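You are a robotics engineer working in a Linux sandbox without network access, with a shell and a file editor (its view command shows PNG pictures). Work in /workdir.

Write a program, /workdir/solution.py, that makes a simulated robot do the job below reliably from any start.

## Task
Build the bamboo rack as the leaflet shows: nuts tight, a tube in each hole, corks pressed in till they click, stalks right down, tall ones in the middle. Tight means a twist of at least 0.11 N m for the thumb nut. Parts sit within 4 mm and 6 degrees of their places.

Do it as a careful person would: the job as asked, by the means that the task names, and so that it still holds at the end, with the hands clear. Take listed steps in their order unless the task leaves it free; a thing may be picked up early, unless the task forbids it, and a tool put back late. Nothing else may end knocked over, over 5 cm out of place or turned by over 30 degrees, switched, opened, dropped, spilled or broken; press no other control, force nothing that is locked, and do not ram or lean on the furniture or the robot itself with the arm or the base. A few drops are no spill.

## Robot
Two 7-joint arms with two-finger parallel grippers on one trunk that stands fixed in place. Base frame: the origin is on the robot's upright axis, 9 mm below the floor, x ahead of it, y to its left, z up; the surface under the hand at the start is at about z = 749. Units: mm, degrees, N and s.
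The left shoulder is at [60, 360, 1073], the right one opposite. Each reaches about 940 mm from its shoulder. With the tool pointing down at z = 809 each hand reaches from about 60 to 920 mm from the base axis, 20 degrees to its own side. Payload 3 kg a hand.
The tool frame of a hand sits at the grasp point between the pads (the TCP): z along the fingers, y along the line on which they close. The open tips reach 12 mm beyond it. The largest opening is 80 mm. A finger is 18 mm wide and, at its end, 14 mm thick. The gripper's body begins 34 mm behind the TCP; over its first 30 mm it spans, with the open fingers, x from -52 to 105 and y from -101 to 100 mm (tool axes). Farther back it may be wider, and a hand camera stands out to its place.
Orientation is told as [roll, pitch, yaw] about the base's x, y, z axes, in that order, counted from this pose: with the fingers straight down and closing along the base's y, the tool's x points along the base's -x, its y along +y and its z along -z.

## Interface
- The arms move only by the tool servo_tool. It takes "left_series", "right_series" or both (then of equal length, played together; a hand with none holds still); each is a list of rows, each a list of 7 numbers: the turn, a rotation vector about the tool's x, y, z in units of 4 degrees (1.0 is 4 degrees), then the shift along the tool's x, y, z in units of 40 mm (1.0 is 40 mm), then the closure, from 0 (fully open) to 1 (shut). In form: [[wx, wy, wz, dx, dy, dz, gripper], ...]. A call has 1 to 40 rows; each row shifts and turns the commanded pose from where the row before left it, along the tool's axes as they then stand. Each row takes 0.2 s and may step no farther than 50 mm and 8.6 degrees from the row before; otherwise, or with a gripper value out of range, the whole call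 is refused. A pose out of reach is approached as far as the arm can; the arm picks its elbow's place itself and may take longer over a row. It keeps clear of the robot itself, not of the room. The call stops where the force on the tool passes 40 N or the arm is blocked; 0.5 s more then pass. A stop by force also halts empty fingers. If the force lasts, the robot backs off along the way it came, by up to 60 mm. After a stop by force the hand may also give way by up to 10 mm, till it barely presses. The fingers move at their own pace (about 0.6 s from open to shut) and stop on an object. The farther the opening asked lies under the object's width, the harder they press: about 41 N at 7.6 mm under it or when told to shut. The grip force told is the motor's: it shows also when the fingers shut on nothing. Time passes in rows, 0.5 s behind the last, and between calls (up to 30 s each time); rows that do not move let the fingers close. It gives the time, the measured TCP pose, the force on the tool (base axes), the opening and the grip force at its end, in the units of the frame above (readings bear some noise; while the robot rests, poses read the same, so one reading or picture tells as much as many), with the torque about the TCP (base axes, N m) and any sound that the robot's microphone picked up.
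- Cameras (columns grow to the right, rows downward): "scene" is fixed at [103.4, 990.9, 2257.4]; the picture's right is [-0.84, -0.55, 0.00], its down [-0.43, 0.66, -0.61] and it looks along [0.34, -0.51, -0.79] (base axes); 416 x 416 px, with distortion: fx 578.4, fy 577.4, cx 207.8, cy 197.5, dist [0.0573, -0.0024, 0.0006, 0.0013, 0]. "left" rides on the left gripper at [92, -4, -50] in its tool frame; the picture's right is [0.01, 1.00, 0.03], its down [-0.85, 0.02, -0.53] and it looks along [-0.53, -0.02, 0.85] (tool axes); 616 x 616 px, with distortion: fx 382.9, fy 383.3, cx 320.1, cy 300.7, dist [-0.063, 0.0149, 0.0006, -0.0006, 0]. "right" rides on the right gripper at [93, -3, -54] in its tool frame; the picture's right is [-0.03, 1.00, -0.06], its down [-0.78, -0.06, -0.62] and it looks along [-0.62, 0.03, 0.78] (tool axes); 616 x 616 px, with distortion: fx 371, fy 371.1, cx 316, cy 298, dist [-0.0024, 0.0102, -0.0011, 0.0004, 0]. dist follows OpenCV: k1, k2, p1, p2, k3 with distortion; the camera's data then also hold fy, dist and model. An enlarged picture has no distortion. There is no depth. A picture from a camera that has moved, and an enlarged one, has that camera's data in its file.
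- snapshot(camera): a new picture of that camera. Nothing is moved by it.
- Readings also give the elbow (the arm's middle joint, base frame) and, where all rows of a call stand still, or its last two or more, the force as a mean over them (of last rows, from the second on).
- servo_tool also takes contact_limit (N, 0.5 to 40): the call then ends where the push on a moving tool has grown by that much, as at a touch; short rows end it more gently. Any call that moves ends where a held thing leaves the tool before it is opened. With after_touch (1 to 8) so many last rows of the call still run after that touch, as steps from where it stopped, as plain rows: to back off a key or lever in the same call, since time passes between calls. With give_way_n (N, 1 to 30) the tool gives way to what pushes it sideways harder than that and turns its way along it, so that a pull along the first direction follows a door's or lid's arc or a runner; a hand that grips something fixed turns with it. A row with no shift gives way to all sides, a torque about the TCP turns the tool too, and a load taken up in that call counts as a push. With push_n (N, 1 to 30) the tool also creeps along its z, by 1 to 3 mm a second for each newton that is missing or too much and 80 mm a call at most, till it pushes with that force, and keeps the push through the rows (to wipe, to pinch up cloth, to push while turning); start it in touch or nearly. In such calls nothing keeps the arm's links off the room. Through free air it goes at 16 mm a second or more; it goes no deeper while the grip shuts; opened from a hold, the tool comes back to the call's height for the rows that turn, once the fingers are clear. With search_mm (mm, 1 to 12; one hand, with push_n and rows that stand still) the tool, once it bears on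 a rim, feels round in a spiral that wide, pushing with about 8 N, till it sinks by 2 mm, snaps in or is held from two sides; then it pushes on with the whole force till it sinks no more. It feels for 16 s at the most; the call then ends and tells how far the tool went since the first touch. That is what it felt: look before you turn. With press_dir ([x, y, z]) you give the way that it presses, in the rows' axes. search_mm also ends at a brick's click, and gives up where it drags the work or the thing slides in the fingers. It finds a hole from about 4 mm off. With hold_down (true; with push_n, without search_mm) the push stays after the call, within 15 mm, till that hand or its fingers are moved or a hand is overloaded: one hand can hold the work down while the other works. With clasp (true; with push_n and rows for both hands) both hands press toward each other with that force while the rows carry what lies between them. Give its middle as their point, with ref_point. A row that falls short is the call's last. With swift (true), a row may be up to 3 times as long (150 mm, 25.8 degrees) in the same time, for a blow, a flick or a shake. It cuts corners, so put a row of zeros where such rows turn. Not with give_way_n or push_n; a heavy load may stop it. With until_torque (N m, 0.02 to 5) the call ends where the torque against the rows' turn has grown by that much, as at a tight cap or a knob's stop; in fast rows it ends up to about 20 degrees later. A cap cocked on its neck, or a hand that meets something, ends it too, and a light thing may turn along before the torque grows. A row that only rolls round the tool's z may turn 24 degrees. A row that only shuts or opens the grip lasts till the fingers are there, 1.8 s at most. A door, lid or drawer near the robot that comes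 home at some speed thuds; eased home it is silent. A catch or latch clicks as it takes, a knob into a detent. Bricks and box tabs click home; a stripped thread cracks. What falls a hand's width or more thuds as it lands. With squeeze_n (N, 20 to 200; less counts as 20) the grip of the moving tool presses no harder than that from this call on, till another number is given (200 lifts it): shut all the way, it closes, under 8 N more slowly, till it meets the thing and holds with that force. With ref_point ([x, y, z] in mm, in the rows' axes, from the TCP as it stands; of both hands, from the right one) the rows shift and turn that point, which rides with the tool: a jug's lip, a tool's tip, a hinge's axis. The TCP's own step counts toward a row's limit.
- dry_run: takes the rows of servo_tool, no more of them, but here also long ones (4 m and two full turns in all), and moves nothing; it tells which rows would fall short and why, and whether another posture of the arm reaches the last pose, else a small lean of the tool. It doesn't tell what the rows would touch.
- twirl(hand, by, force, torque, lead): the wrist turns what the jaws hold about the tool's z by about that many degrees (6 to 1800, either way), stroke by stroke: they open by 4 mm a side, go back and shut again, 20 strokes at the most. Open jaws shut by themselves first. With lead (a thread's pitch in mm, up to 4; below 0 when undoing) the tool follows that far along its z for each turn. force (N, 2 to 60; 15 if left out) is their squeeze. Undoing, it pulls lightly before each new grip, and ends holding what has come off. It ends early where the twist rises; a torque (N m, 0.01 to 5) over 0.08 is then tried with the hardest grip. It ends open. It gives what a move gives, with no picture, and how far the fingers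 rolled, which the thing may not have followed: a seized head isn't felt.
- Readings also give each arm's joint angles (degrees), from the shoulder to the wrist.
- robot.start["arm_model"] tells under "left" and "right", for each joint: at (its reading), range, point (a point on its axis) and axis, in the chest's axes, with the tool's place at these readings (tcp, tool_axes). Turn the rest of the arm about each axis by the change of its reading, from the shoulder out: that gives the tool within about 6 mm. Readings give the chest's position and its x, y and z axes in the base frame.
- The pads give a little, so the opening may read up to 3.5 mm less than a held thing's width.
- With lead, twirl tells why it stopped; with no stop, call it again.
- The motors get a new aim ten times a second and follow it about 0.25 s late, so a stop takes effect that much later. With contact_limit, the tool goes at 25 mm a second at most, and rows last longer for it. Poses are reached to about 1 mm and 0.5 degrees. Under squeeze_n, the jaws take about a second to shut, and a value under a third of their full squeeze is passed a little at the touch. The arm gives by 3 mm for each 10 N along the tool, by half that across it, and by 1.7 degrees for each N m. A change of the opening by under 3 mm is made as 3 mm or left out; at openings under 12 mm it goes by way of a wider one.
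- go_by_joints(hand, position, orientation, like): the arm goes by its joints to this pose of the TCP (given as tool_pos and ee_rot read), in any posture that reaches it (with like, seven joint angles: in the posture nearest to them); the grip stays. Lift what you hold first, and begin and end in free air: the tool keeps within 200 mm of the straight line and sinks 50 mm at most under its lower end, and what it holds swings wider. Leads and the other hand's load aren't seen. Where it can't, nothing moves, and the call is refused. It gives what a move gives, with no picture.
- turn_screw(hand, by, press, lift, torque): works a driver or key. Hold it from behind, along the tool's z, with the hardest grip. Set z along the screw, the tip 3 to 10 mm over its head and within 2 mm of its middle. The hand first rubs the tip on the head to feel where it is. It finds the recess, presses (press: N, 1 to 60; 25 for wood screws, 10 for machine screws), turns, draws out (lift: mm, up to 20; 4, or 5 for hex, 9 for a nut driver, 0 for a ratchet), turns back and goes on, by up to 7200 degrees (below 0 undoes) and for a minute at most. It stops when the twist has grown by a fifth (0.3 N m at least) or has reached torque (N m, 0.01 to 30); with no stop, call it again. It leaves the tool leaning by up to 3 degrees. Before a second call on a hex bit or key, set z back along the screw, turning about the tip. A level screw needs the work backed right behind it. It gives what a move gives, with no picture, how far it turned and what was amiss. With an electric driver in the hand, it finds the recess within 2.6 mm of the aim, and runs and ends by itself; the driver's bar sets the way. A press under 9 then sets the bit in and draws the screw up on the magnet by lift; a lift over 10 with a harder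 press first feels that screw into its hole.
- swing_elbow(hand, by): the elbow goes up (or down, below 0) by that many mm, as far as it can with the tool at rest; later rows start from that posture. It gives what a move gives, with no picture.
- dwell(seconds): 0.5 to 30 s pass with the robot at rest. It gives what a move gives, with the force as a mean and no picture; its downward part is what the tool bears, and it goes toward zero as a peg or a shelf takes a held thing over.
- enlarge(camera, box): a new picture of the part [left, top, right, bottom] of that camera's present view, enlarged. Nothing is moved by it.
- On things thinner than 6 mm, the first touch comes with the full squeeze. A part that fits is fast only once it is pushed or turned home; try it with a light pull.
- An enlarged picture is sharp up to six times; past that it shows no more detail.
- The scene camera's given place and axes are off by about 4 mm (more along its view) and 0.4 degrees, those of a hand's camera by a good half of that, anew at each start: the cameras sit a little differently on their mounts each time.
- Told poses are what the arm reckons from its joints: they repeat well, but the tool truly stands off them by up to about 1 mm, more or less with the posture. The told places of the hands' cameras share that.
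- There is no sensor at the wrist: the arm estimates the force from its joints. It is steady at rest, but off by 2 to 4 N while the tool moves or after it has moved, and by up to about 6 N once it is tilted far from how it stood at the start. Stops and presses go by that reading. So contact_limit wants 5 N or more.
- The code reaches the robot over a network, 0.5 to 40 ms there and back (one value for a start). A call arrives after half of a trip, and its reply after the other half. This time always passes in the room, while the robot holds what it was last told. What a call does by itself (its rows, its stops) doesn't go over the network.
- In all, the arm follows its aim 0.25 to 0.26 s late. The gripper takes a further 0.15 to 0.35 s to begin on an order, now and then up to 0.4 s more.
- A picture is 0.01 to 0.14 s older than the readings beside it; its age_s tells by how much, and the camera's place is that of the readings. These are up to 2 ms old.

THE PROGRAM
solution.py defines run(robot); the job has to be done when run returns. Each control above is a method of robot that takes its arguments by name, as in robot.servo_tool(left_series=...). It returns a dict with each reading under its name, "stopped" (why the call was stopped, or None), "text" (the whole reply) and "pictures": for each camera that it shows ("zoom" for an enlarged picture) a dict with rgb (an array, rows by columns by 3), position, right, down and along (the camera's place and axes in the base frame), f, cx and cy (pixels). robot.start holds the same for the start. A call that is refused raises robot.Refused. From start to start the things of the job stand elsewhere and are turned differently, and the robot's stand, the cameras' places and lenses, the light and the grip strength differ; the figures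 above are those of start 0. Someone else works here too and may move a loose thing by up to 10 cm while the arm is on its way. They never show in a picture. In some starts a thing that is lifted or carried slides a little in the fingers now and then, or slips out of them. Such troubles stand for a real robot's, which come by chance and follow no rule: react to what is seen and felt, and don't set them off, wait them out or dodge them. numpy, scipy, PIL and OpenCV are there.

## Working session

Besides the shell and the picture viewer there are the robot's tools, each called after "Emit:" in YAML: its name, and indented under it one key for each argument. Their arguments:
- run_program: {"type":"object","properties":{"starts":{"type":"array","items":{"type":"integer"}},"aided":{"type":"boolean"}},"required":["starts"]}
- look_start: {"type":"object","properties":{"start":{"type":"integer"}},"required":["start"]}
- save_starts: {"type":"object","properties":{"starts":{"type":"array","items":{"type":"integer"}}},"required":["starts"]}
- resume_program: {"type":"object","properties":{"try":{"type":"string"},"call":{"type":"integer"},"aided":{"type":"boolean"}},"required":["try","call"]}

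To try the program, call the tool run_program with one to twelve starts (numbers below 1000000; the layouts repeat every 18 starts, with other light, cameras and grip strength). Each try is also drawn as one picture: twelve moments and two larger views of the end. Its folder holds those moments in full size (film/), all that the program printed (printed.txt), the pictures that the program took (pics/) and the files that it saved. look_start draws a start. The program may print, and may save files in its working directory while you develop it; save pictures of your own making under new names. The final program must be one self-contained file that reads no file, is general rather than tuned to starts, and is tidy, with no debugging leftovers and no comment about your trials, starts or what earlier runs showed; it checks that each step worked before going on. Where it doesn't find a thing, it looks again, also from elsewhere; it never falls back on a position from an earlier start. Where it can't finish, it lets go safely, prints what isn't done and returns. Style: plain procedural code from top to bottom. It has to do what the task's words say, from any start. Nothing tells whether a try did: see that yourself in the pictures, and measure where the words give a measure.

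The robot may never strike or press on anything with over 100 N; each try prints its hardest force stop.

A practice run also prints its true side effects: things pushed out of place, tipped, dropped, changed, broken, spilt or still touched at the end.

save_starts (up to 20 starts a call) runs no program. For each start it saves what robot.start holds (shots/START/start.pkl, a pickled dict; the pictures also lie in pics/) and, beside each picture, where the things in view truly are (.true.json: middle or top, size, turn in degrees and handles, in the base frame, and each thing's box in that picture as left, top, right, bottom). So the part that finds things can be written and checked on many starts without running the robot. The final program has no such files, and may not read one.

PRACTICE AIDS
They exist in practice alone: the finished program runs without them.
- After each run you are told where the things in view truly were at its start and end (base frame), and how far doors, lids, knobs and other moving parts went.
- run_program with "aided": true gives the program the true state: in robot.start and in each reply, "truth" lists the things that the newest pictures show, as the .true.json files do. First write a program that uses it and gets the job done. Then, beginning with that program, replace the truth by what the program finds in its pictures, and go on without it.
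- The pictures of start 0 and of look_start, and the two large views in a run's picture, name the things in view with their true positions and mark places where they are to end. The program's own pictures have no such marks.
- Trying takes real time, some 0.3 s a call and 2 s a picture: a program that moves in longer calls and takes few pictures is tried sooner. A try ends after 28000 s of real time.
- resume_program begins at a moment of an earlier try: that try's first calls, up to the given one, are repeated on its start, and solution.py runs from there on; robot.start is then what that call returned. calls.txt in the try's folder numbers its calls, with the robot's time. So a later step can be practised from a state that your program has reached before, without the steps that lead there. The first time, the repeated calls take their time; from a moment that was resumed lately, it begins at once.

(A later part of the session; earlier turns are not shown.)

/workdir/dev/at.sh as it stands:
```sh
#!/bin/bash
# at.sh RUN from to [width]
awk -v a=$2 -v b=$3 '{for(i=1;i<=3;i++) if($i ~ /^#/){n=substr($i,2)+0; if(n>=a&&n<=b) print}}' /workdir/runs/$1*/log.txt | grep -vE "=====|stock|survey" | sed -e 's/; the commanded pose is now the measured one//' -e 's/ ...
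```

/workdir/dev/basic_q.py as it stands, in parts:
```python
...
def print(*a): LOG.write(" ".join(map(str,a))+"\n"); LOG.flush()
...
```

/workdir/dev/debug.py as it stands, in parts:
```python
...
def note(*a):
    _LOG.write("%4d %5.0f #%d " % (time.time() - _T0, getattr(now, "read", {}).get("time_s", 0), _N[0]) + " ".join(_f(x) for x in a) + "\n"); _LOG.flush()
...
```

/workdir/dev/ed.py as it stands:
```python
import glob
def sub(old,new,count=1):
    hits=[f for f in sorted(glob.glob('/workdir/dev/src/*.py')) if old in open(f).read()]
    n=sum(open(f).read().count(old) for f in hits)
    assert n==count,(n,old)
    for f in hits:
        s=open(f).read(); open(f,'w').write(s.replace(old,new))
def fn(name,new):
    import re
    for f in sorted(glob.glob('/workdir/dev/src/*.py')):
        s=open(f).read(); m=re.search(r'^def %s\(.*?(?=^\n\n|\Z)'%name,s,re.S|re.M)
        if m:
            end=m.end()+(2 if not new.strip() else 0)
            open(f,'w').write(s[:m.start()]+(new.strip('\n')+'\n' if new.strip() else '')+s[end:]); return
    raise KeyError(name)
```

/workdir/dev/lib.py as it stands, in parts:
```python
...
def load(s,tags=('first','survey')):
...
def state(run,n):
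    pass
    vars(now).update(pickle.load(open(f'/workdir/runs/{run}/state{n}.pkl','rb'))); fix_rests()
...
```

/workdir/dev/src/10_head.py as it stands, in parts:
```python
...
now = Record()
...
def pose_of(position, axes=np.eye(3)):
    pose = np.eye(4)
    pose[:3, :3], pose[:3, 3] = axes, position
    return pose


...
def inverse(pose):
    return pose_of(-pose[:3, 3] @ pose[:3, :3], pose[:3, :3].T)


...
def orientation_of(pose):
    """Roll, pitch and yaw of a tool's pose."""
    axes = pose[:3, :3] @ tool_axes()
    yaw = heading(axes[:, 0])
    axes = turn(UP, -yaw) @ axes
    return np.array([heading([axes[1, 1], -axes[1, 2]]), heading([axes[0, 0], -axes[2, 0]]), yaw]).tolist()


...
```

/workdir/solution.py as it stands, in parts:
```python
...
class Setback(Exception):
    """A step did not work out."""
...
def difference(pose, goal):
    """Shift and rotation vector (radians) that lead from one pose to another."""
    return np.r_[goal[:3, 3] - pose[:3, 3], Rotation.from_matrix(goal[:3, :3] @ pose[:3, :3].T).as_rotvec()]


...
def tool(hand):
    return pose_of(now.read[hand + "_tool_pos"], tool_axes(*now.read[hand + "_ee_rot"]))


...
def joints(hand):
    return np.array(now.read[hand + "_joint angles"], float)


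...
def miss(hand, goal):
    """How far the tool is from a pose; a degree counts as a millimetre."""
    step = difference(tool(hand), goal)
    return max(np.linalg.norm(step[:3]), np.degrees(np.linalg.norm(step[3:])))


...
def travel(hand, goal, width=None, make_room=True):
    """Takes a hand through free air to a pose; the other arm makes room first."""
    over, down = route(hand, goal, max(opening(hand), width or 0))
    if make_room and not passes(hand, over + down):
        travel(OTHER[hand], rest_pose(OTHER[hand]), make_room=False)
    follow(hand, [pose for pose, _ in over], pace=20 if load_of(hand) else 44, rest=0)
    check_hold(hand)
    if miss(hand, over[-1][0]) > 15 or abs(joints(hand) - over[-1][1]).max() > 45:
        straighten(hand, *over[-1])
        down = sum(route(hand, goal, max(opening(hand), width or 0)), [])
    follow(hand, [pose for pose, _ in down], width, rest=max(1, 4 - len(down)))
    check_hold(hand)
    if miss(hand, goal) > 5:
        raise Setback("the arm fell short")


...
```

View /workdir/runs/054_start143/film.png

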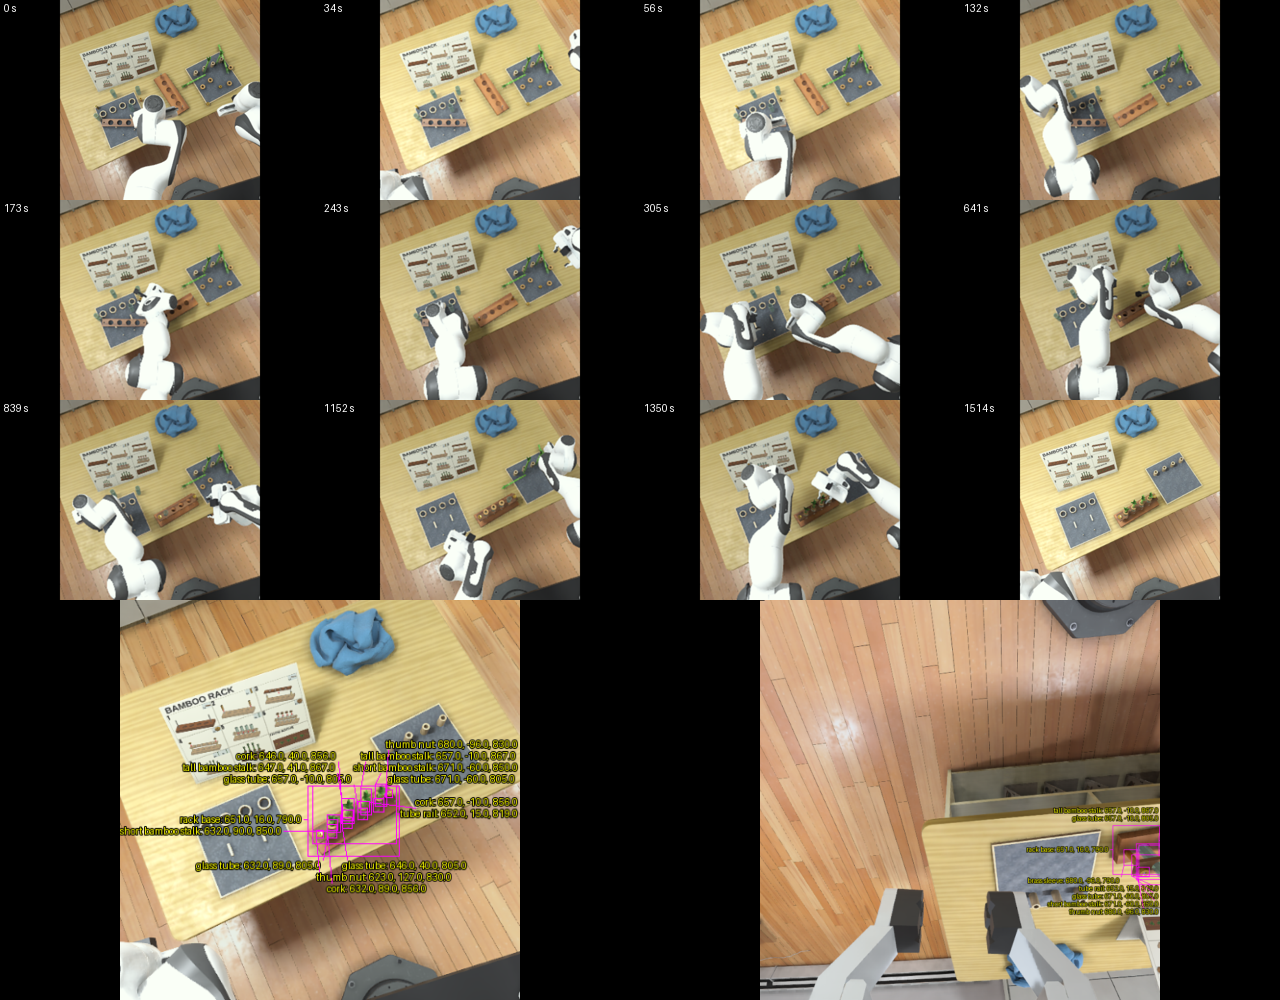

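```bash
cd /workdir; awk '{ $1="";$2="";$3=""; print}' runs/054_start14[23]/calls.txt | sort | uniq -c; grep -c "fell short" runs/04[89]*/printed.txt runs/05[1]*/printed.txt | grep -v ":0"; cd dev; cat > t34.py <<'EOF'
import glob,cv2,sys,numpy as np
ims=[]
for run in sorted(glob.glob(f'/workdir/runs/{sys.argv[1]}_start*')):
    fs=sorted(glob.glob(run+'/pics/*zoom*.png'),key=lambda f:int(f.split('/')[-1].split('_')[0]))
    im=cv2.resize(cv2.imread(fs[-1])[::-1,::-1].copy(),(380,380),interpolation=cv2.INTER_AREA); cv2.putText(im,run[-3:],(4,20),0,.7,(0,0,255),2); ims.append(im)
while len(ims)%5: ims.append(0*ims[0])
cv2.imwrite('/workdir/view/m.png',np.vstack([np.hstack(ims[i:i+5]) for i in range(0,len(ims),5)]))
EOF
python3 t34.py 054
```

```text
    110    enlarge
      9    go_by_joints
    988    servo_tool
    232    snapshot
     12    twirl
runs/048_start112/printed.txt:4
```

View /workdir/view/m.png

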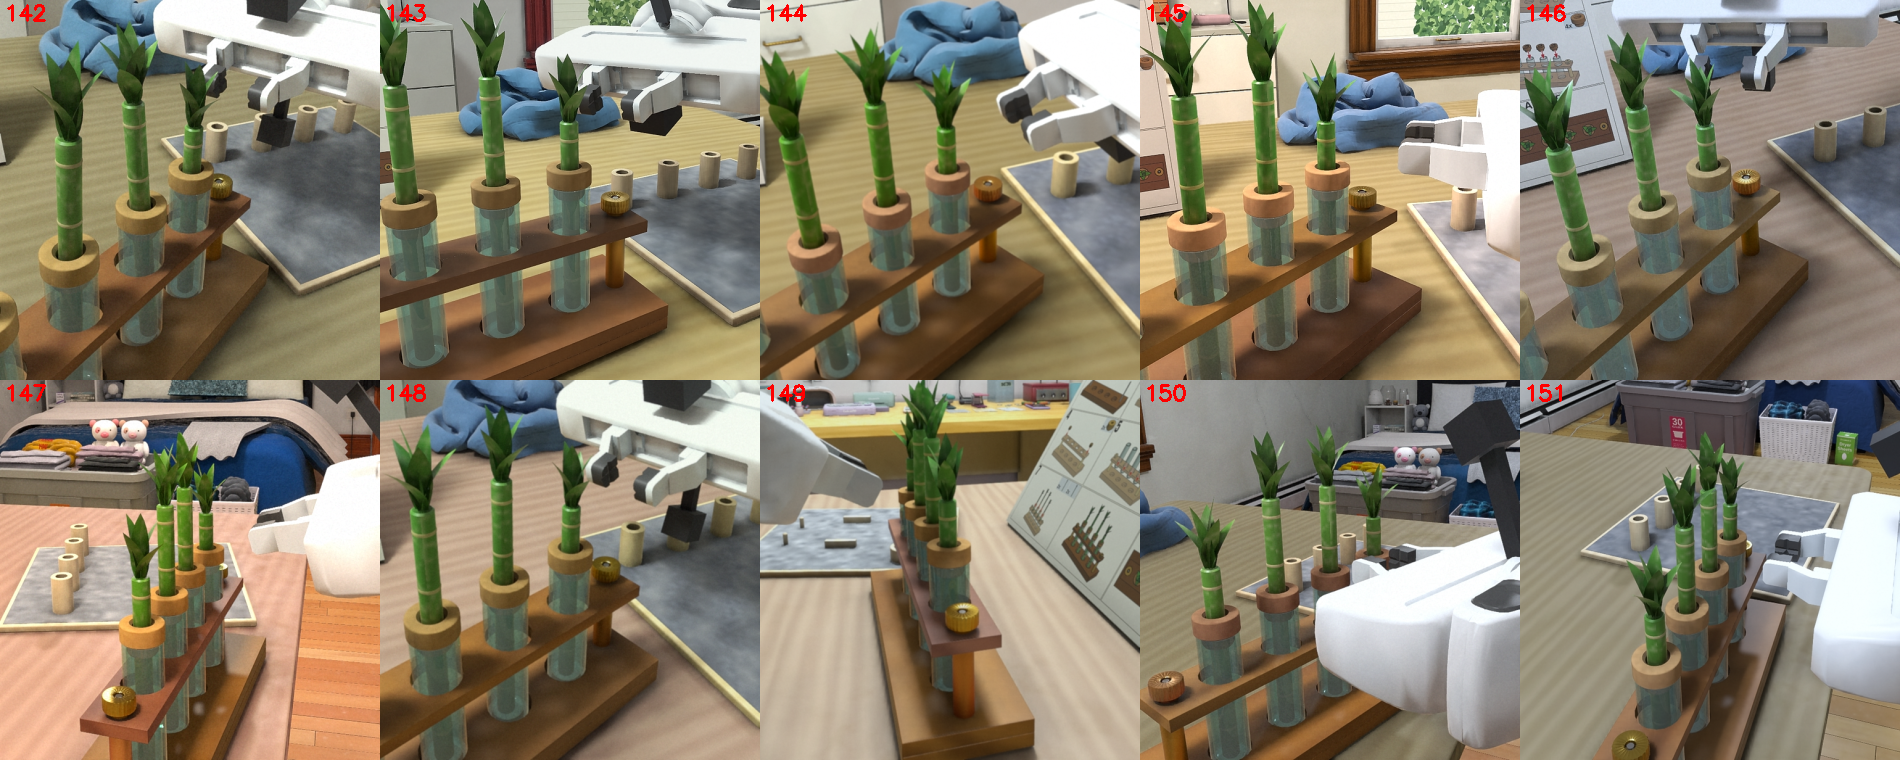

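```bash
cd /workdir; grep -c go_by runs/054*/calls.txt runs/051*/calls.txt | tr '\n' ' '; echo; grep go_by runs/054_start14[23]/calls.txt; python3 - <<'EOF'
for s in (142,143):
    L=[l.split() for l in open(f'/workdir/runs/054_start{s}/calls.txt')]
    print(''.join((f'[{l[0]}@{float(l[1]):.0f}]' if int(l[0])%25==0 else '')+{'servo_tool':'.','snapshot':'S','enlarge':'e','go_by_joints':'J','twirl':'T'}[l[3]] for l in L))
EOF
cat dev/build.py dev/debug.py
```

```text
runs/054_start142/calls.txt:6 runs/054_start143/calls.txt:3 runs/054_start144/calls.txt:7 runs/054_start145/calls.txt:4 runs/054_start146/calls.txt:5 runs/054_start147/calls.txt:1 runs/054_start148/calls.txt:4 runs/054_start149/calls.txt:5 runs/054_start150/calls.txt:4 runs/054_start151/calls.txt:3 runs/051_start130/calls.txt:3 runs/051_start131/calls.txt:9 runs/051_start132/calls.txt:4 runs/051_start133/calls.txt:2 runs/051_start134/calls.txt:2 runs/051_start135/calls.txt:3 runs/051_start136/calls.txt:0 runs/051_start137/calls.txt:2 runs/051_start138/calls.txt:2 runs/051_start139/calls.txt:4 runs/051_start140/calls.txt:4 runs/051_start141/calls.txt:3 
runs/054_start142/calls.txt:251 579.0 s go_by_joints
runs/054_start142/calls.txt:457 1144.9 s go_by_joints
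runs/054_start142/calls.txt:487 1193.6 s go_by_joints
runs/054_start142/calls.txt:649 1516.6 s go_by_joints
runs/054_start142/calls.txt:657 1528.2 s go_by_joints
runs/054_start142/calls.txt:676 1578.0 s go_by_joints
runs/054_start143/calls.txt:333 879.9 s go_by_joints
runs/054_start143/calls.txt:385 973.8 s go_by_joints
runs/054_start143/calls.txt:646 1507.3 s go_by_joints
..S..S....S..S..S..S..S.[25@34].S....S..S..S..S..S..S..S[50@99].......S..S......S..e....[75@153]Se..S........S..e......Se[100@200]..S......S..ee..ee....Se.[125@236].S......S..e....Se..Se.T.[150@329].SSSe.T..SSSe.T..SSSe....[175@440]........SS..S.........S..[200@477]S..S..S..S..S....S..S..S.[225@515].S..S..S....e..e..e..e...[250@577].J.S......S..ee....Se..Se[275@619].T..SSSe.T..SSSe.T..SSSe.[300@795]...........SS..S........S[325@837]..S..S..S..S..S....S..S..[350@874]S..S..S..S..S......S..e..[375@930]..Se..S......S..e....Se..[400@970]S......Se....Se..S.......[425@1058].........S........S..e...[450@1125].Se....J.S......S..e.....[475@1176]........Se..J.S........S.[500@1222].e..............Se..S....[525@1265]..Se...............Se..S.[550@1306]...........S......S..e...[575@1361]..........Se..S.........S[600@1412]..e..e....Se...S......Se.[625@1464].e.Se..e....Se..S.......J[650@1518].S..e..J.e.Se..e....Se...[675@1576].J.S.......S..e..e....Se.[700@1627]...
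..S..S....S..S..S..S..S.[25@35].S....S..S..S..S..S..S..S[50@100].......S..S......S..e....[75@154]Se....S...........S..e..e[100@205]..........Se..S.......S..[125@263]ee..ee....Se....S......S.[150@306].e....Se..Se.T..SSSe.T..S[175@463]SSe.T..SSSe............SS[200@522]Se.........SS..S......Se.[225@558]...Se....Se.T..SSSe.T..SS[250@718]Se.T..SSSe............SSS[275@778]e......SS..S........S..e.[300@824]...Se..S......S..e....Se.[325@866].S......J...S..S..S..S..S[350@904]..S....S..S..S..S..S..S..[375@952]S......S..J.e....Se..S...[400@996]...Se....Se....S......S..[425@1044]e...............Se..S....[450@1081]..S..e..............Se..S[475@1109]......Se................S[500@1142]e..S.......S..e..........[525@1188].....Se..S..........S..ee[550@1252]....Se...S......S..e..e..[575@1310]..Se..S.......Se..e....Se[600@1367]..........S............S.[625@1457]......S..e..e....Se..J...
"""build.py [final] [stop=N] [resume=RUN:CALL] [exp=file] [keep=0]"""
import sys,glob,re
A=dict(a.split('=') if '=' in a else (a,1) for a in sys.argv[1:])
s=''.join(open(f).read() for f in sorted(glob.glob('/workdir/dev/src/*.py')))
if 'final' in A:
    s=''.join(l for l in s.splitlines(True) if not re.match(r'\s*(note|show|checkpoint)\(',l))
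else:
    s+=open('/workdir/dev/debug.py').read()+f"STOP={A.get('stop')}\nKEEP={A.get('keep',1)}\nEXPERIMENT=None\n"
    if 'resume' in A:
        r,c=A['resume'].split(':'); s+=f"RESUME=({c},{open(f'/workdir/runs/{r}/state{c}.pkl','rb').read()!r})\n"
    else: s+="RESUME=None\n"
    if 'fast' in A: s+='def tighten(step): pass\n'
    if 'exp' in A: s+=open(A['exp']).read()
compile(s,'solution.py','exec'); open('/workdir/solution.py','w').write(s); print(s.count('\n'),'lines')

# ================= development aids (not part of the final program)
import pickle, time, traceback, os
_LOG = open("log.txt", "w"); _T0 = time.time(); _N = [0, 0]
def _f(v):
    if isinstance(v, np.ndarray) and v.shape == (4, 4):
        e = Rotation.from_matrix(v[:3, :3]).as_matrix()
        return "<%s z%s x%s>" % (_f(v[:3, 3]), _f(np.round(e[:, 2], 2) + 0), int(heading(e[:, 0])))
    if isinstance(v, (list, tuple, np.ndarray)): return "[" + " ".join(_f(x) for x in v) + "]"
    if isinstance(v, (float, np.floating)): return ("%.2f" % v if abs(v) < 10 else "%.1f" % v).rstrip("0").rstrip(".")
    return str(v)
def note(*a):
    _LOG.write("%4d %5.0f #%d " % (time.time() - _T0, getattr(now, "read", {}).get("time_s", 0), _N[0]) + " ".join(_f(x) for x in a) + "\n"); _LOG.flush()
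def show(tag, views, bodies):
    ims = []
    if not views: return
    for view in views:
        im = view.rgb.copy()
        for b in bodies:
            P, _ = shown_edges(view, [b], max(.5, 6 * pixel_size(view, b.pose[:3, 3])), [o for o in bodies if o is not b])
            for u in project(view, P): cv2.circle(im, (int(u[0] * 8), int(u[1] * 8)), 5, (255, 0, 255), -1, cv2.LINE_AA, 3)
        ims.append(im[::-1, ::-1])
    _N[1] += 1
    cv2.imwrite("d%03d_%s.jpg" % (_N[1], tag), np.hstack(ims)[..., ::-1]); note("pic", _N[1], tag)
    if KEEP: pickle.dump(dict(scale=now.scale, views=[dict(jpg=cv2.imencode(".jpg", v.rgb, [1, 97, cv2.IMWRITE_JPEG_SAMPLING_FACTOR, cv2.IMWRITE_JPEG_SAMPLING_FACTOR_444])[1], pose=v.pose, f=v.f, centre=v.centre, hand=v.hand, hands=v.hands) for v in views], bodies=bodies, state=_state()), open("d%03d.pkl" % _N[1], "wb"))
def _state():
    s = {k: v for k, v in vars(now).items() if k != "robot"}
    s["read"] = {k: v for k, v in s["read"].items() if k != "pictures"}
    s["lens"] = {h: Record(f=v.f, centre=v.centre, size=v.size, pose=v.pose) for h, v in s["lens"].items()}
    return s
class _Stop(BaseException): pass
def checkpoint(*a):
    note("=====", *a); pickle.dump(_state(), open("state%d.pkl" % _N[0], "wb"))
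    if STOP is not None and len(now.mounted) >= STOP: raise _Stop
class _Robot:
    def __init__(s, r): s.r = r; s.start = r.start; s.Refused = r.Refused
    def __getattr__(s, name):
        def f(**k):
            try: r = getattr(s.r, name)(**k)
            except s.r.Refused as e: _N[0] += 1; note("REFUSED", name, e); raise
            _N[0] += 1
            if name not in ("snapshot", "enlarge"):
                h = k.get("hand") or ("left" if "left_series" in k else "right")
                extra = [l for l in r["text"].split("\n") if l and not l.startswith(("left_", "right_", "chest", "time_s")) and "joints allow" not in l and "stops so far" not in l]
                _LOG.write("     %5.0f #%d . %s %s %s %s -> %s F%s w%s %s\n" % (r.get("time_s", 0), _N[0], name[:5], h[0], len(k.get(h + "_series", [])), _f([(a, b) for a, b in k.items() if "series" not in a and a != "hand"]), _f(r.get(h + "_tool_pos")) + " e" + _f(np.round(r[h + "_tool_pos"] - now.aim[h][:3, 3], 1)), _f(r.get(h + "_contact_force")), r.get(h + "_grip_width"), " | ".join(extra).replace("the force on the tool changed by as much as was asked; the commanded pose now lies on the row's line, as far along as the tool got", "CONTACT")))
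            if "truth" in r and getattr(now, "unfastened", None) and now.unfastened[0] == "nut":
                T = r["truth"]; T = T["things"] if isinstance(T, dict) else T
                _LOG.write("       TRUTH " + " ".join("%s %s y%s" % (t["name"][-4:], _f(t["centre"]), t["yaw"]) for t in T if t["name"] in ("thumb nut", "rack base")) + "\n")
            return r
        return f
_run = run
def run(robot):
    try:
        if RESUME:
            vars(now).update(vain=[], failed_grips=[], setbacks=0, chance=np.random.default_rng(0)); vars(now).update(pickle.loads(RESUME[1])); _N[0] = RESUME[0]; now.robot = _Robot(robot); now.read.update(robot.start)
            now.rests = [thing(k, r.pose) for r in now.rests[:1] for k in ('blocks', 'pegs')]
            (EXPERIMENT or build)()
        else: _run(_Robot(robot))
    except _Stop: pass
    except Exception: note(traceback.format_exc()); print("CRASH", traceback.format_exc()[-600:])
    note("END")
```

```bash
cd /workdir/dev; cat > _e.py <<'EOF'
from ed import *
sub('''    if miss(hand, goal) > 5:
        raise Setback("the arm fell short")''','''    if miss(hand, goal) > 5:
        note("short", goal, difference(goal, tool(hand)) * [1, 1, 1, 57, 57, 57], joints(hand), down[-1][1])
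        raise Setback("the arm fell short")''')
EOF
python3 _e.py; python3 build.py stop=2 keep=0
```

```text
2353 lines
```

Emit:
run_program:
  starts: [143]
  aided: true

```text
start 143: the program ran to its end; ended at 215 s after 103 calls; force stops 0; side effects: none; picture: runs/055_start143/film.png
truly, at the start (base frame, mm): rack base middle [759.0, 17.0, 790.0], turned 16.0 degrees; brass sleeve middle [795.0, 460.0, 777.0], turned -60.0 degrees; brass sleeve middle [769.0, 202.0, 769.0], turned -158.0 degrees; tube rail middle [662.0, 331.0, 766.0], turned -107.0 degrees; glass tube middle [726.0, 463.0, 801.0], turned -30.0 degrees; glass tube middle [840.0, 346.0, 793.0], turned 36.0 degrees; glass tube middle [726.0, 268.0, 801.0], turned -172.0 degrees; glass tube middle [820.0, 203.0, 793.0], turned 2.0 degrees; short bamboo stalk middle [798.0, -136.0, 759.0], turned -167.0 degrees; tall bamboo stalk middle [833.0, -217.0, 858.0], turned 35.0 degrees; tall bamboo stalk middle [885.0, -366.0, 761.0], turned -96.0 degrees; short bamboo stalk middle [863.0, -308.0, 842.0], turned -23.0 degrees; thumb nut middle [635.0, -174.0, 758.0], turned 78.0 degrees; thumb nut middle [715.0, -281.0, 758.0], turned 33.0 degrees; cork middle [743.0, -177.0, 762.0], turned 81.0 degrees; cork middle [771.0, -236.0, 762.0], turned -174.0 degrees
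truly, at the end (base frame, mm): rack base middle [654.0, 22.0, 790.0], turned 106.0 degrees; brass sleeve middle [623.0, 132.0, 790.0], turned -113.0 degrees; brass sleeve middle [686.0, -89.0, 790.0], turned 35.0 degrees; tube rail middle [662.0, 331.0, 766.0], turned -107.0 degrees; glass tube middle [726.0, 463.0, 801.0], turned -30.0 degrees; glass tube middle [840.0, 346.0, 793.0], turned 36.0 degrees; glass tube middle [726.0, 268.0, 801.0], turned -172.0 degrees; glass tube middle [820.0, 203.0, 793.0], turned 2.0 degrees; short bamboo stalk middle [798.0, -136.0, 759.0], turned -167.0 degrees; tall bamboo stalk middle [833.0, -217.0, 858.0], turned 35.0 degrees; tall bamboo stalk middle [885.0, -366.0, 761.0], turned -96.0 degrees; short bamboo stalk middle [863.0, -308.0, 842.0], turned -23.0 degrees; thumb nut middle [635.0, -174.0, 758.0], turned 78.0 degrees; thumb nut middle [715.0, -281.0, 758.0], turned 33.0 degrees; cork middle [743.0, -177.0, 762.0], turned 81.0 degrees; cork middle [771.0, -236.0, 762.0], turned -174.0 degrees
```

```bash
cd /workdir/dev; bash at.sh 055_start143 75 103 | cut -c1-220; cat > /workdir/solution.py <<'EOF'
def run(robot):
    print(robot.start["text"])
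EOF
```

```text
#76 registered True 0.87 [0 -0.5]
#76 in place [sleeve -112.5 21] 0.85 [0.41 0.33 -0.2 -0.1 -0.08 0]
#76 pic 5 check
#76 plan sleeve left lean 45 [2.26 0 42.1] pick <[768.1 199.8 785.9] z[0.45 0.54 -0.71] x49> 27.7 10.5 put <[687.4 -87.1 806.9] z[-0.35 -0.61 -0.71] x-120> 27.7 9.13 True
#77  r 17 [] -> [378.9 -520.8 1148.8] e[-1.1 -0.8 -1.2] F[0.6 0 2] w80.0 
#78  r 4 [] -> [380.4 -519.9 1149.4] e[0.4 0.1 -0.6] F[0.2 -0.7 0.6] w80.0 
#79  l 21 [] -> [743.4 169.6 874.7] e[0.3 -0.4 -0.1] F[0.4 -1.2 -1.1] w27.7 
#80  l 4 [] -> [743 169.3 824.7] e[-0.1 -0.7 -0.1] F[-0.6 -1.3 -1] w27.7 
#81 sighted sleeve 0.76 [0.66 0.34 -0.02 0 0 0]
#81 pic 6 pick
#82  l 2 [] -> [752.8 180.9 810.6] e[-0.1 -0.3 -0] F[0.5 -0.9 -1.4] w27.7 
#83  l 10 [[CL 8]] -> [768.8 200.2 786.4] e[-0 0 0.5] F[0.2 0.3 -1.7] w27.7 
#84  l 2 [[squeeze_n 200]] -> [768.7 200.2 786.3] e[-0.1 0 0.3] F[0.1 0.3 -1.6] w12.5 
#85  l 5 [] -> [768.7 199.7 834.8] e[0 -0.5 0.5] F[0.1 -1.8 -2.4] w12.5 
#86  l 40 [] -> [724.7 74.8 909.6] e[37.3 161.9 -0.2] F[-0.1 -0.4 -1.6] w12.5 
#87  l 28 [] -> [687.1 -87.2 909.6] e[-0.3 -0.1 -0.2] F[-1.5 0.5 -0.8] w12.5 
#88  l 4 [] -> [687.8 -87.4 888.8] e[0.4 -0.3 -0.1] F[-1 -0.4 -1] w12.5 
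#89 watch right 34 4.87 <[636 -270.8 1009.3] z[0.12 0.45 -0.88] x-105>
#90  r 12 [] -> [635.7 -269.9 1009.4] e[-0.3 0.9 0.1] F[1.2 -0.1 2.4] w80.0 
#91  r 4 [] -> [636.5 -271.3 1009.2] e[0.5 -0.5 -0.1] F[1.1 0.7 1.7] w80.0 
#92 watch right 5 7.61 <[429.9 -87.6 1051.7] z[0.47 0 -0.88] x180>
#93  r 13 [] -> [430.5 -88.5 1051.5] e[0.6 -0.9 -0.2] F[1.9 -1.5 3.3] w80.0 
#94  r 4 [] -> [429.9 -87.1 1051.8] e[0 0.5 0.1] F[0.7 -1.5 2.9] w80.0 
#95 registered False 0.91 [0 0]
#95 measured 0.81 [-0.04 -0.08 0.55 -0.01 -0.09 -0.01] rack 0.85 [-0.3 -0.31 0.02 0] host 0.86 
#95 pic 7 align
#95 error [-0.83 -0.5 -10.9 0.29 -0.11 -0]
#96  l 2 [] -> [687.3 -88.4 883.6] e[0.4 -0.5 -0.2] F[-0.7 -0.1 -1.3] w12.5 
#97  l 22 [[CL 9]] -> [687.5 -88.3 865.6] e[0.6 -0.4 59.1] F[-0.6 0.1 0.1] w12.3 st 10: CONTACT
#97 inserted [0.61 -0.38 57.9 0 -0 -0]
#98  l 24 [] -> [687.2 -87.6 864.1] e[0.3 0.3 0.2] F[0.3 0 0.1] w12.3 
#99  l 18 [[CL 9]] -> [686.9 -88.3 807.9] e[0 -0.4 1.4] F[-1.6 -0.4 1.2] w12.3 
#99 inserted [0.01 -0.38 0.19 0 -0 -0]
#100  l 2 [] -> [686.8 -88.2 807.4] e[-0.1 -0.1 0.4] F[-0.4 0 -1.7] w27.4 
#101  l 4 [] -> [706.9 -53.8 846.2] e[0.7 0.7 -0.1] F[-0.3 -0.5 -1] w27.4 
#103 registered True 0.89 [-0.5 0]
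#103 in place [sleeve 112.5 21] 0.85 [-0.15 -0.31 0.31 -0.05 0.12 -0]
#103 pic 8 check
#103 END
```

Emit:
resume_program:
  try: "054_start143"
  call: 79

```text
start 143: the program ran to its end; ended at 168 s after 0 calls; force stops 0; side effects: none; picture: runs/056_start143/film.png
truly, at the start (base frame, mm): rack base middle [759.0, 17.0, 790.0], turned 16.0 degrees; brass sleeve middle [795.0, 460.0, 777.0], turned -60.0 degrees; brass sleeve middle [769.0, 202.0, 769.0], turned -158.0 degrees; tube rail middle [662.0, 331.0, 766.0], turned -107.0 degrees; glass tube middle [726.0, 463.0, 801.0], turned -30.0 degrees; glass tube middle [840.0, 346.0, 793.0], turned 36.0 degrees; glass tube middle [726.0, 268.0, 801.0], turned -172.0 degrees; glass tube middle [820.0, 203.0, 793.0], turned 2.0 degrees; short bamboo stalk middle [798.0, -136.0, 759.0], turned -167.0 degrees; tall bamboo stalk middle [833.0, -217.0, 858.0], turned 35.0 degrees; tall bamboo stalk middle [885.0, -366.0, 761.0], turned -96.0 degrees; short bamboo stalk middle [863.0, -308.0, 842.0], turned -23.0 degrees; thumb nut middle [635.0, -174.0, 758.0], turned 78.0 degrees; thumb nut middle [715.0, -281.0, 758.0], turned 33.0 degrees; cork middle [743.0, -177.0, 762.0], turned 81.0 degrees; cork middle [771.0, -236.0, 762.0], turned -174.0 degrees
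truly, at the end (base frame, mm): rack base middle [654.0, 21.0, 790.0], turned 106.0 degrees; brass sleeve middle [623.0, 132.0, 790.0], turned -112.0 degrees; brass sleeve middle [769.0, 202.0, 769.0], turned -158.0 degrees; tube rail middle [662.0, 331.0, 766.0], turned -107.0 degrees; glass tube middle [726.0, 463.0, 801.0], turned -30.0 degrees; glass tube middle [840.0, 346.0, 793.0], turned 36.0 degrees; glass tube middle [726.0, 268.0, 801.0], turned -172.0 degrees; glass tube middle [820.0, 203.0, 793.0], turned 2.0 degrees; short bamboo stalk middle [798.0, -136.0, 759.0], turned -167.0 degrees; tall bamboo stalk middle [833.0, -217.0, 858.0], turned 35.0 degrees; tall bamboo stalk middle [885.0, -366.0, 761.0], turned -96.0 degrees; short bamboo stalk middle [863.0, -308.0, 842.0], turned -23.0 degrees; thumb nut middle [635.0, -174.0, 758.0], turned 78.0 degrees; thumb nut middle [715.0, -281.0, 758.0], turned 33.0 degrees; cork middle [743.0, -177.0, 762.0], turned 81.0 degrees; cork middle [771.0, -236.0, 762.0], turned -174.0 degrees
time_s: 167.9
left_tool_pos: [742.6, 169.7, 875.3]
left_ee_rot: [0.3, 45.0, -129.9]
left_contact_force: [-0.2, -2.1, -0.7]
left_wrist_torque: [-0.04, 0.21, 0.17]
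left_grip_width: 27.7
left_finger_force: 0.0
left_joint angles: [33.1, 40.0, -12.7, 96.6, -54.5, 44.3, -65.3]
left_elbow: [291.9, 230.9, 1262.9]
right_tool_pos: [380.2, -519.6, 1150.2]
right_ee_rot: [-0.1, -0.1, 0.1]
right_contact_force: [0.6, -0.3, 2.1]
right_wrist_torque: [0.04, 0.16, -0.15]
right_grip_width: 80.0
right_finger_force: 0.1
right_joint angles: [-23.1, -36.8, -2.7, 141.5, -1.8, 75.1, -25.0]
right_elbow: [-55.0, -314.8, 1376.1]
left joints allow a turn about the tool's z of: [150.0, -240.0]
chest position: [0.1, -0.0, 1073.0]
chest axes: [[1.0, 0.0, 0.0001], [0.0, 1.0, -0.0001], [-0.0001, 0.0001, 1.0]]
```

```bash
cat > /workdir/solution.py <<'EOF'
def run(robot):
    open("text.txt", "w").write(robot.start["text"])
EOF
```

```text
(no output)
```

Emit:
resume_program:
  try: "054_start143"
  call: 88

```text
start 143: the program ran to its end; ended at 192 s after 0 calls; force stops 0; side effects: ps sleeve2 is still touched; picture: runs/057_start143/film.png
truly, at the start (base frame, mm): rack base middle [759.0, 17.0, 790.0], turned 16.0 degrees; brass sleeve middle [795.0, 460.0, 777.0], turned -60.0 degrees; brass sleeve middle [769.0, 202.0, 769.0], turned -158.0 degrees; tube rail middle [662.0, 331.0, 766.0], turned -107.0 degrees; glass tube middle [726.0, 463.0, 801.0], turned -30.0 degrees; glass tube middle [840.0, 346.0, 793.0], turned 36.0 degrees; glass tube middle [726.0, 268.0, 801.0], turned -172.0 degrees; glass tube middle [820.0, 203.0, 793.0], turned 2.0 degrees; short bamboo stalk middle [798.0, -136.0, 759.0], turned -167.0 degrees; tall bamboo stalk middle [833.0, -217.0, 858.0], turned 35.0 degrees; tall bamboo stalk middle [885.0, -366.0, 761.0], turned -96.0 degrees; short bamboo stalk middle [863.0, -308.0, 842.0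], turned -23.0 degrees; thumb nut middle [635.0, -174.0, 758.0], turned 78.0 degrees; thumb nut middle [715.0, -281.0, 758.0], turned 33.0 degrees; cork middle [743.0, -177.0, 762.0], turned 81.0 degrees; cork middle [771.0, -236.0, 762.0], turned -174.0 degrees
truly, at the end (base frame, mm): rack base middle [654.0, 21.0, 790.0], turned 106.0 degrees; brass sleeve middle [623.0, 132.0, 790.0], turned -112.0 degrees; brass sleeve middle [685.0, -88.0, 872.0], turned 37.0 degrees; tube rail middle [662.0, 331.0, 766.0], turned -107.0 degrees; glass tube middle [726.0, 463.0, 801.0], turned -30.0 degrees; glass tube middle [840.0, 346.0, 793.0], turned 36.0 degrees; glass tube middle [726.0, 268.0, 801.0], turned -172.0 degrees; glass tube middle [820.0, 203.0, 793.0], turned 2.0 degrees; short bamboo stalk middle [798.0, -136.0, 759.0], turned -167.0 degrees; tall bamboo stalk middle [833.0, -217.0, 858.0], turned 35.0 degrees; tall bamboo stalk middle [885.0, -366.0, 761.0], turned -96.0 degrees; short bamboo stalk middle [863.0, -308.0, 842.0], turned -23.0 degrees; thumb nut middle [635.0, -174.0, 758.0], turned 78.0 degrees; thumb nut middle [715.0, -281.0, 758.0], turned 33.0 degrees; cork middle [743.0, -177.0, 762.0], turned 81.0 degrees; cork middle [771.0, -236.0, 762.0], turned -174.0 degrees
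```

```bash
cd /workdir; cat runs/057_start143/text.txt; sed -n 80,94p runs/054_start143/calls.txt; sed -n 598,628p runs/054_start143/calls.txt
```

```text
time_s: 191.8
left_tool_pos: [685.3, -87.5, 889.2]
left_ee_rot: [0.3, 44.9, 60.2]
left_contact_force: [-0.3, 0.6, -1.1]
left_mean force: [-0.27, 0.52, -1.41]
left_wrist_torque: [-0.19, -0.14, 0.08]
left_grip_width: 12.7
left_finger_force: 28.8
left_joint angles: [23.5, 57.4, 4.6, 61.8, 43.7, 71.3, 67.6]
left_elbow: [342.0, 230.0, 1173.9]
right_tool_pos: [380.3, -519.6, 1150.3]
right_ee_rot: [-0.1, -0.1, 0.1]
right_contact_force: [-0.8, -0.2, 0.8]
right_mean force: [-0.81, -0.13, 0.8]
right_wrist_torque: [-0.03, 0.14, -0.22]
right_grip_width: 80.0
right_finger_force: 0.1
right_joint angles: [-23.1, -36.8, -2.7, 141.5, -1.8, 75.1, -24.9]
right_elbow: [-55.0, -315.0, 1375.0]
left joints allow a turn about the tool's z of: [300.0, -50.0]
chest position: [0.2, -0.1, 1073.0]
chest axes: [[1.0, 0.0, 0.0], [0.0, 1.0, 0.0], [0.0, 0.0, 1.0]]80 169.2 s servo_tool
81 169.2 s snapshot
82 170.2 s servo_tool
83 172.7 s servo_tool
84 174.0 s servo_tool
85 175.5 s servo_tool
86 184.4 s servo_tool
87 190.5 s servo_tool
88 191.8 s servo_tool
89 192.6 s servo_tool
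90 193.9 s servo_tool
91 194.7 s servo_tool
92 196.0 s servo_tool
93 196.1 s snapshot
94 199.0 s servo_tool
598 1351.5 s snapshot
599 1351.5 s enlarge
600 1367.3 s servo_tool
601 1368.8 s servo_tool
602 1381.7 s servo_tool
603 1383.0 s servo_tool
604 1392.3 s servo_tool
605 1393.6 s servo_tool
606 1398.7 s servo_tool
607 1399.5 s servo_tool
608 1419.3 s servo_tool
609 1420.7 s servo_tool
610 1420.8 s snapshot
611 1421.8 s servo_tool
612 1424.3 s servo_tool
613 1426.5 s servo_tool
614 1428.0 s servo_tool
615 1436.8 s servo_tool
616 1442.1 s servo_tool
617 1443.4 s servo_tool
618 1446.3 s servo_tool
619 1447.6 s servo_tool
620 1448.9 s servo_tool
621 1452.1 s servo_tool
622 1453.4 s servo_tool
623 1453.4 s snapshot
624 1454.5 s servo_tool
625 1457.0 s servo_tool
626 1459.0 s servo_tool
627 1460.5 s servo_tool
628 1469.5 s servo_tool
```

Emit:
resume_program:
  try: "054_start143"
  call: 90

```text
start 143: the program ran to its end; ended at 194 s after 0 calls; force stops 0; side effects: ps sleeve2 is still touched; picture: runs/058_start143/film.png
truly, at the start (base frame, mm): rack base middle [759.0, 17.0, 790.0], turned 16.0 degrees; brass sleeve middle [795.0, 460.0, 777.0], turned -60.0 degrees; brass sleeve middle [769.0, 202.0, 769.0], turned -158.0 degrees; tube rail middle [662.0, 331.0, 766.0], turned -107.0 degrees; glass tube middle [726.0, 463.0, 801.0], turned -30.0 degrees; glass tube middle [840.0, 346.0, 793.0], turned 36.0 degrees; glass tube middle [726.0, 268.0, 801.0], turned -172.0 degrees; glass tube middle [820.0, 203.0, 793.0], turned 2.0 degrees; short bamboo stalk middle [798.0, -136.0, 759.0], turned -167.0 degrees; tall bamboo stalk middle [833.0, -217.0, 858.0], turned 35.0 degrees; tall bamboo stalk middle [885.0, -366.0,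 761.0], turned -96.0 degrees; short bamboo stalk middle [863.0, -308.0, 842.0], turned -23.0 degrees; thumb nut middle [635.0, -174.0, 758.0], turned 78.0 degrees; thumb nut middle [715.0, -281.0, 758.0], turned 33.0 degrees; cork middle [743.0, -177.0, 762.0], turned 81.0 degrees; cork middle [771.0, -236.0, 762.0], turned -174.0 degrees
truly, at the end (base frame, mm): rack base middle [654.0, 21.0, 790.0], turned 106.0 degrees; brass sleeve middle [685.0, -88.0, 872.0], turned 37.0 degrees; tube rail middle [662.0, 331.0, 766.0], turned -107.0 degrees; glass tube middle [726.0, 463.0, 801.0], turned -30.0 degrees; glass tube middle [840.0, 346.0, 793.0], turned 36.0 degrees; glass tube middle [726.0, 268.0, 801.0], turned -172.0 degrees; glass tube middle [820.0, 203.0, 793.0], turned 2.0 degrees; short bamboo stalk middle [798.0, -136.0, 759.0], turned -167.0 degrees; tall bamboo stalk middle [833.0, -217.0, 858.0], turned 35.0 degrees; tall bamboo stalk middle [885.0, -366.0, 761.0], turned -96.0 degrees; short bamboo stalk middle [863.0, -308.0, 842.0], turned -23.0 degrees; thumb nut middle [635.0, -174.0, 758.0], turned 78.0 degrees; thumb nut middle [715.0, -281.0, 758.0], turned 33.0 degrees; cork middle [743.0, -177.0, 762.0], turned 81.0 degrees; cork middle [771.0, -236.0, 762.0], turned -174.0 degrees; cork middle [719.0, -340.0, 762.0], turned -112.0 degrees
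```

```bash
cd /workdir; grep "^left\|stop" runs/058_start143/text.txt; cd dev; cat > t35.py <<'EOF'
exec(open('lib.py').read())
run=sys.argv[1]; a,b=int(sys.argv[2]),int(sys.argv[3]); state(sys.argv[4],0)
C=[int(l.split()[0]) for l in open(f'/workdir/runs/{run}/calls.txt') if 'snapshot' in l or 'enlarge' in l]
fs=sorted([f for f in glob.glob(f'/workdir/runs/{run}/pics/*.png') if '/000_' not in f],key=lambda f:int(f.split('/')[-1].split('_')[0]))
for c,f in zip(C,fs):
    if a<=c<=b:
        p=json.load(open(f[:-4]+'.json')); h='left' if 'left' in f else 'right'
        cam=pose_of(p['position'],Rotation.from_matrix(np.c_[p["right"],p["down"],p["along"]]).as_matrix()); t=cam@inverse(now.camera[h])
        print(c,f.split('/')[-1],t[:3,3],np.array(orientation_of(t)))
EOF
python3 t35.py 054_start143 80 96 055_start143; python3 t35.py 054_start143 595 640 055_start143
```

```text
left_tool_pos: [685.3, -87.5, 889.3]
left_ee_rot: [0.3, 44.9, 60.2]
left_contact_force: [-0.3, 0.7, -1.1]
left_mean force: [-0.28, 0.66, -1.07]
left_wrist_torque: [-0.19, -0.15, 0.09]
left_grip_width: 12.7
left_finger_force: 28.8
left_joint angles: [23.5, 57.3, 4.6, 61.8, 43.7, 71.3, 67.6]
left_elbow: [342.0, 230.0, 1173.9]
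left joints allow a turn about the tool's z of: [300.0, -50.0]
81 100_left.png [743.29 170.21 825.29] [   0.48   44.93 -129.6 ]
93 115_left.png [685.05 -87.73 888.92] [ 0.47 45.08 60.37]
96 118_zoom.png [ 589.55 -251.58 1009.15] [ -0.11 -28.11  59.89]
598 647_right.png [694.04 -53.22 934.  ] [ -0.24  74.84 -50.28]
599 648_zoom.png [ 698.43  175.24 1039.84] [   0.85  -27.28 -110.67]
610 659_right.png [ 785.23 -128.11  815.73] [ 10.55  20.44 -73.89]
623 673_right.png [ 742.21 -323.03  821.33] [ -0.11 -11.72 120.21]
631 681_right.png [ 672.54  -60.81 1001.33] [ -0.92  75.13 -51.03]
634 684_zoom.png [720.97 156.54 996.57] [   2.57  -38.98 -111.7 ]
637 687_zoom.png [456.32  -9.79 996.66] [  1.86 -39.23 -21.31]
```

Emit:
resume_program:
  try: "054_start143"
  call: 92

```text
start 143: the program ran to its end; ended at 196 s after 0 calls; force stops 0; side effects: ps sleeve2 is still touched; picture: runs/059_start143/film.png
truly, at the start (base frame, mm): rack base middle [759.0, 17.0, 790.0], turned 16.0 degrees; brass sleeve middle [795.0, 460.0, 777.0], turned -60.0 degrees; brass sleeve middle [769.0, 202.0, 769.0], turned -158.0 degrees; tube rail middle [662.0, 331.0, 766.0], turned -107.0 degrees; glass tube middle [726.0, 463.0, 801.0], turned -30.0 degrees; glass tube middle [840.0, 346.0, 793.0], turned 36.0 degrees; glass tube middle [726.0, 268.0, 801.0], turned -172.0 degrees; glass tube middle [820.0, 203.0, 793.0], turned 2.0 degrees; short bamboo stalk middle [798.0, -136.0, 759.0], turned -167.0 degrees; tall bamboo stalk middle [833.0, -217.0, 858.0], turned 35.0 degrees; tall bamboo stalk middle [885.0, -366.0, 761.0], turned -96.0 degrees; short bamboo stalk middle [863.0, -308.0, 842.0], turned -23.0 degrees; thumb nut middle [635.0, -174.0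, 758.0], turned 78.0 degrees; thumb nut middle [715.0, -281.0, 758.0], turned 33.0 degrees; cork middle [743.0, -177.0, 762.0], turned 81.0 degrees; cork middle [771.0, -236.0, 762.0], turned -174.0 degrees
truly, at the end (base frame, mm): rack base middle [654.0, 21.0, 790.0], turned 106.0 degrees; brass sleeve middle [685.0, -88.0, 872.0], turned 37.0 degrees; tube rail middle [662.0, 331.0, 766.0], turned -107.0 degrees; glass tube middle [726.0, 463.0, 801.0], turned -30.0 degrees; glass tube middle [840.0, 346.0, 793.0], turned 36.0 degrees; glass tube middle [726.0, 268.0, 801.0], turned -172.0 degrees; glass tube middle [820.0, 203.0, 793.0], turned 2.0 degrees; short bamboo stalk middle [798.0, -136.0, 759.0], turned -167.0 degrees; tall bamboo stalk middle [833.0, -217.0, 858.0], turned 35.0 degrees; tall bamboo stalk middle [885.0, -366.0, 761.0], turned -96.0 degrees; short bamboo stalk middle [863.0, -308.0, 842.0], turned -23.0 degrees; thumb nut middle [635.0, -174.0, 758.0], turned 78.0 degrees; thumb nut middle [715.0, -281.0, 758.0], turned 33.0 degrees; cork middle [743.0, -177.0, 762.0], turned 81.0 degrees; cork middle [771.0, -236.0, 762.0], turned -174.0 degrees; cork middle [719.0, -340.0, 762.0], turned -112.0 degrees
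```

```bash
cd /workdir; grep -v "^chest" runs/059_start143/text.txt; diff final_054.py runs/054_start143/solution.py && grep -n -A18 "^def travel" final_054.py; cat runs/054_start143/pics/115_left.json; cat runs/054_start143/printed.txt
```

```text
time_s: 196.0
left_tool_pos: [685.3, -87.5, 889.3]
left_ee_rot: [0.3, 44.9, 60.2]
left_contact_force: [-0.3, 0.7, -1.1]
left_mean force: [-0.28, 0.67, -1.05]
left_wrist_torque: [-0.19, -0.13, 0.07]
left_grip_width: 12.7
left_finger_force: 28.8
left_joint angles: [23.5, 57.3, 4.6, 61.8, 43.7, 71.3, 67.6]
left_elbow: [342.0, 230.0, 1173.9]
right_tool_pos: [380.3, -519.6, 1150.3]
right_ee_rot: [-0.1, -0.1, 0.1]
right_contact_force: [-0.8, -0.2, 0.8]
right_mean force: [-0.8, -0.23, 0.74]
right_wrist_torque: [-0.02, 0.12, -0.2]
right_grip_width: 80.0
right_finger_force: 0.1
right_joint angles: [-23.1, -36.8, -2.7, 141.5, -1.8, 75.1, -24.9]
right_elbow: [-55.0, -315.0, 1375.0]
left joints allow a turn about the tool's z of: [300.0, -50.0]
1582:def travel(hand, goal, width=None, make_room=True):
1583-    """Takes a hand through free air to a pose; the other arm makes room first."""
1584-    over, down = route(hand, goal, max(opening(hand), width or 0))
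1585-    if make_room and not passes(hand, over + down):
1586-        travel(OTHER[hand], rest_pose(OTHER[hand]), make_room=False)
1587-    follow(hand, [pose for pose, _ in over], pace=20 if load_of(hand) else 44, rest=0)
1588-    check_hold(hand)
1589-    if miss(hand, over[-1][0]) > 15 or abs(joints(hand) - over[-1][1]).max() > 45:
1590-        straighten(hand, *over[-1])
1591-        down = sum(route(hand, goal, max(opening(hand), width or 0)), [])
1592-    follow(hand, [pose for pose, _ in down], width, rest=max(1, 4 - len(down)))
1593-    check_hold(hand)
1594-    if miss(hand, goal) > 5:
1595-        raise Setback("the arm fell short")
1596-
1597-
1598-def lost(hand):
1599-    """Whether what the hand held has left it."""
1600-    return load_of(hand) and opening(hand) < now.held.width - 5
{"position": [674.3, -115.9, 986.3], "right": [-0.8595, 0.5101, -0.0342], "down": [0.5036, 0.8331, -0.2286], "along": [-0.0881, -0.2137, -0.9729], "f": 434.7, "cx": 311.0, "cy": 316.0, "fy": 435.7, "dist": [-0.0514, 0.0261, -0.0015, 0.0002, 0], "model": "radial", "age_s": 0.084}Trying again: the arm fell short
Trying again: the arm fell short
Trying again: the tube slipped out
Trying again: the arm fell short
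Trying again: the arm fell short
Trying again: the arm fell short
Trying again: the arm fell short
The rack is built.
```

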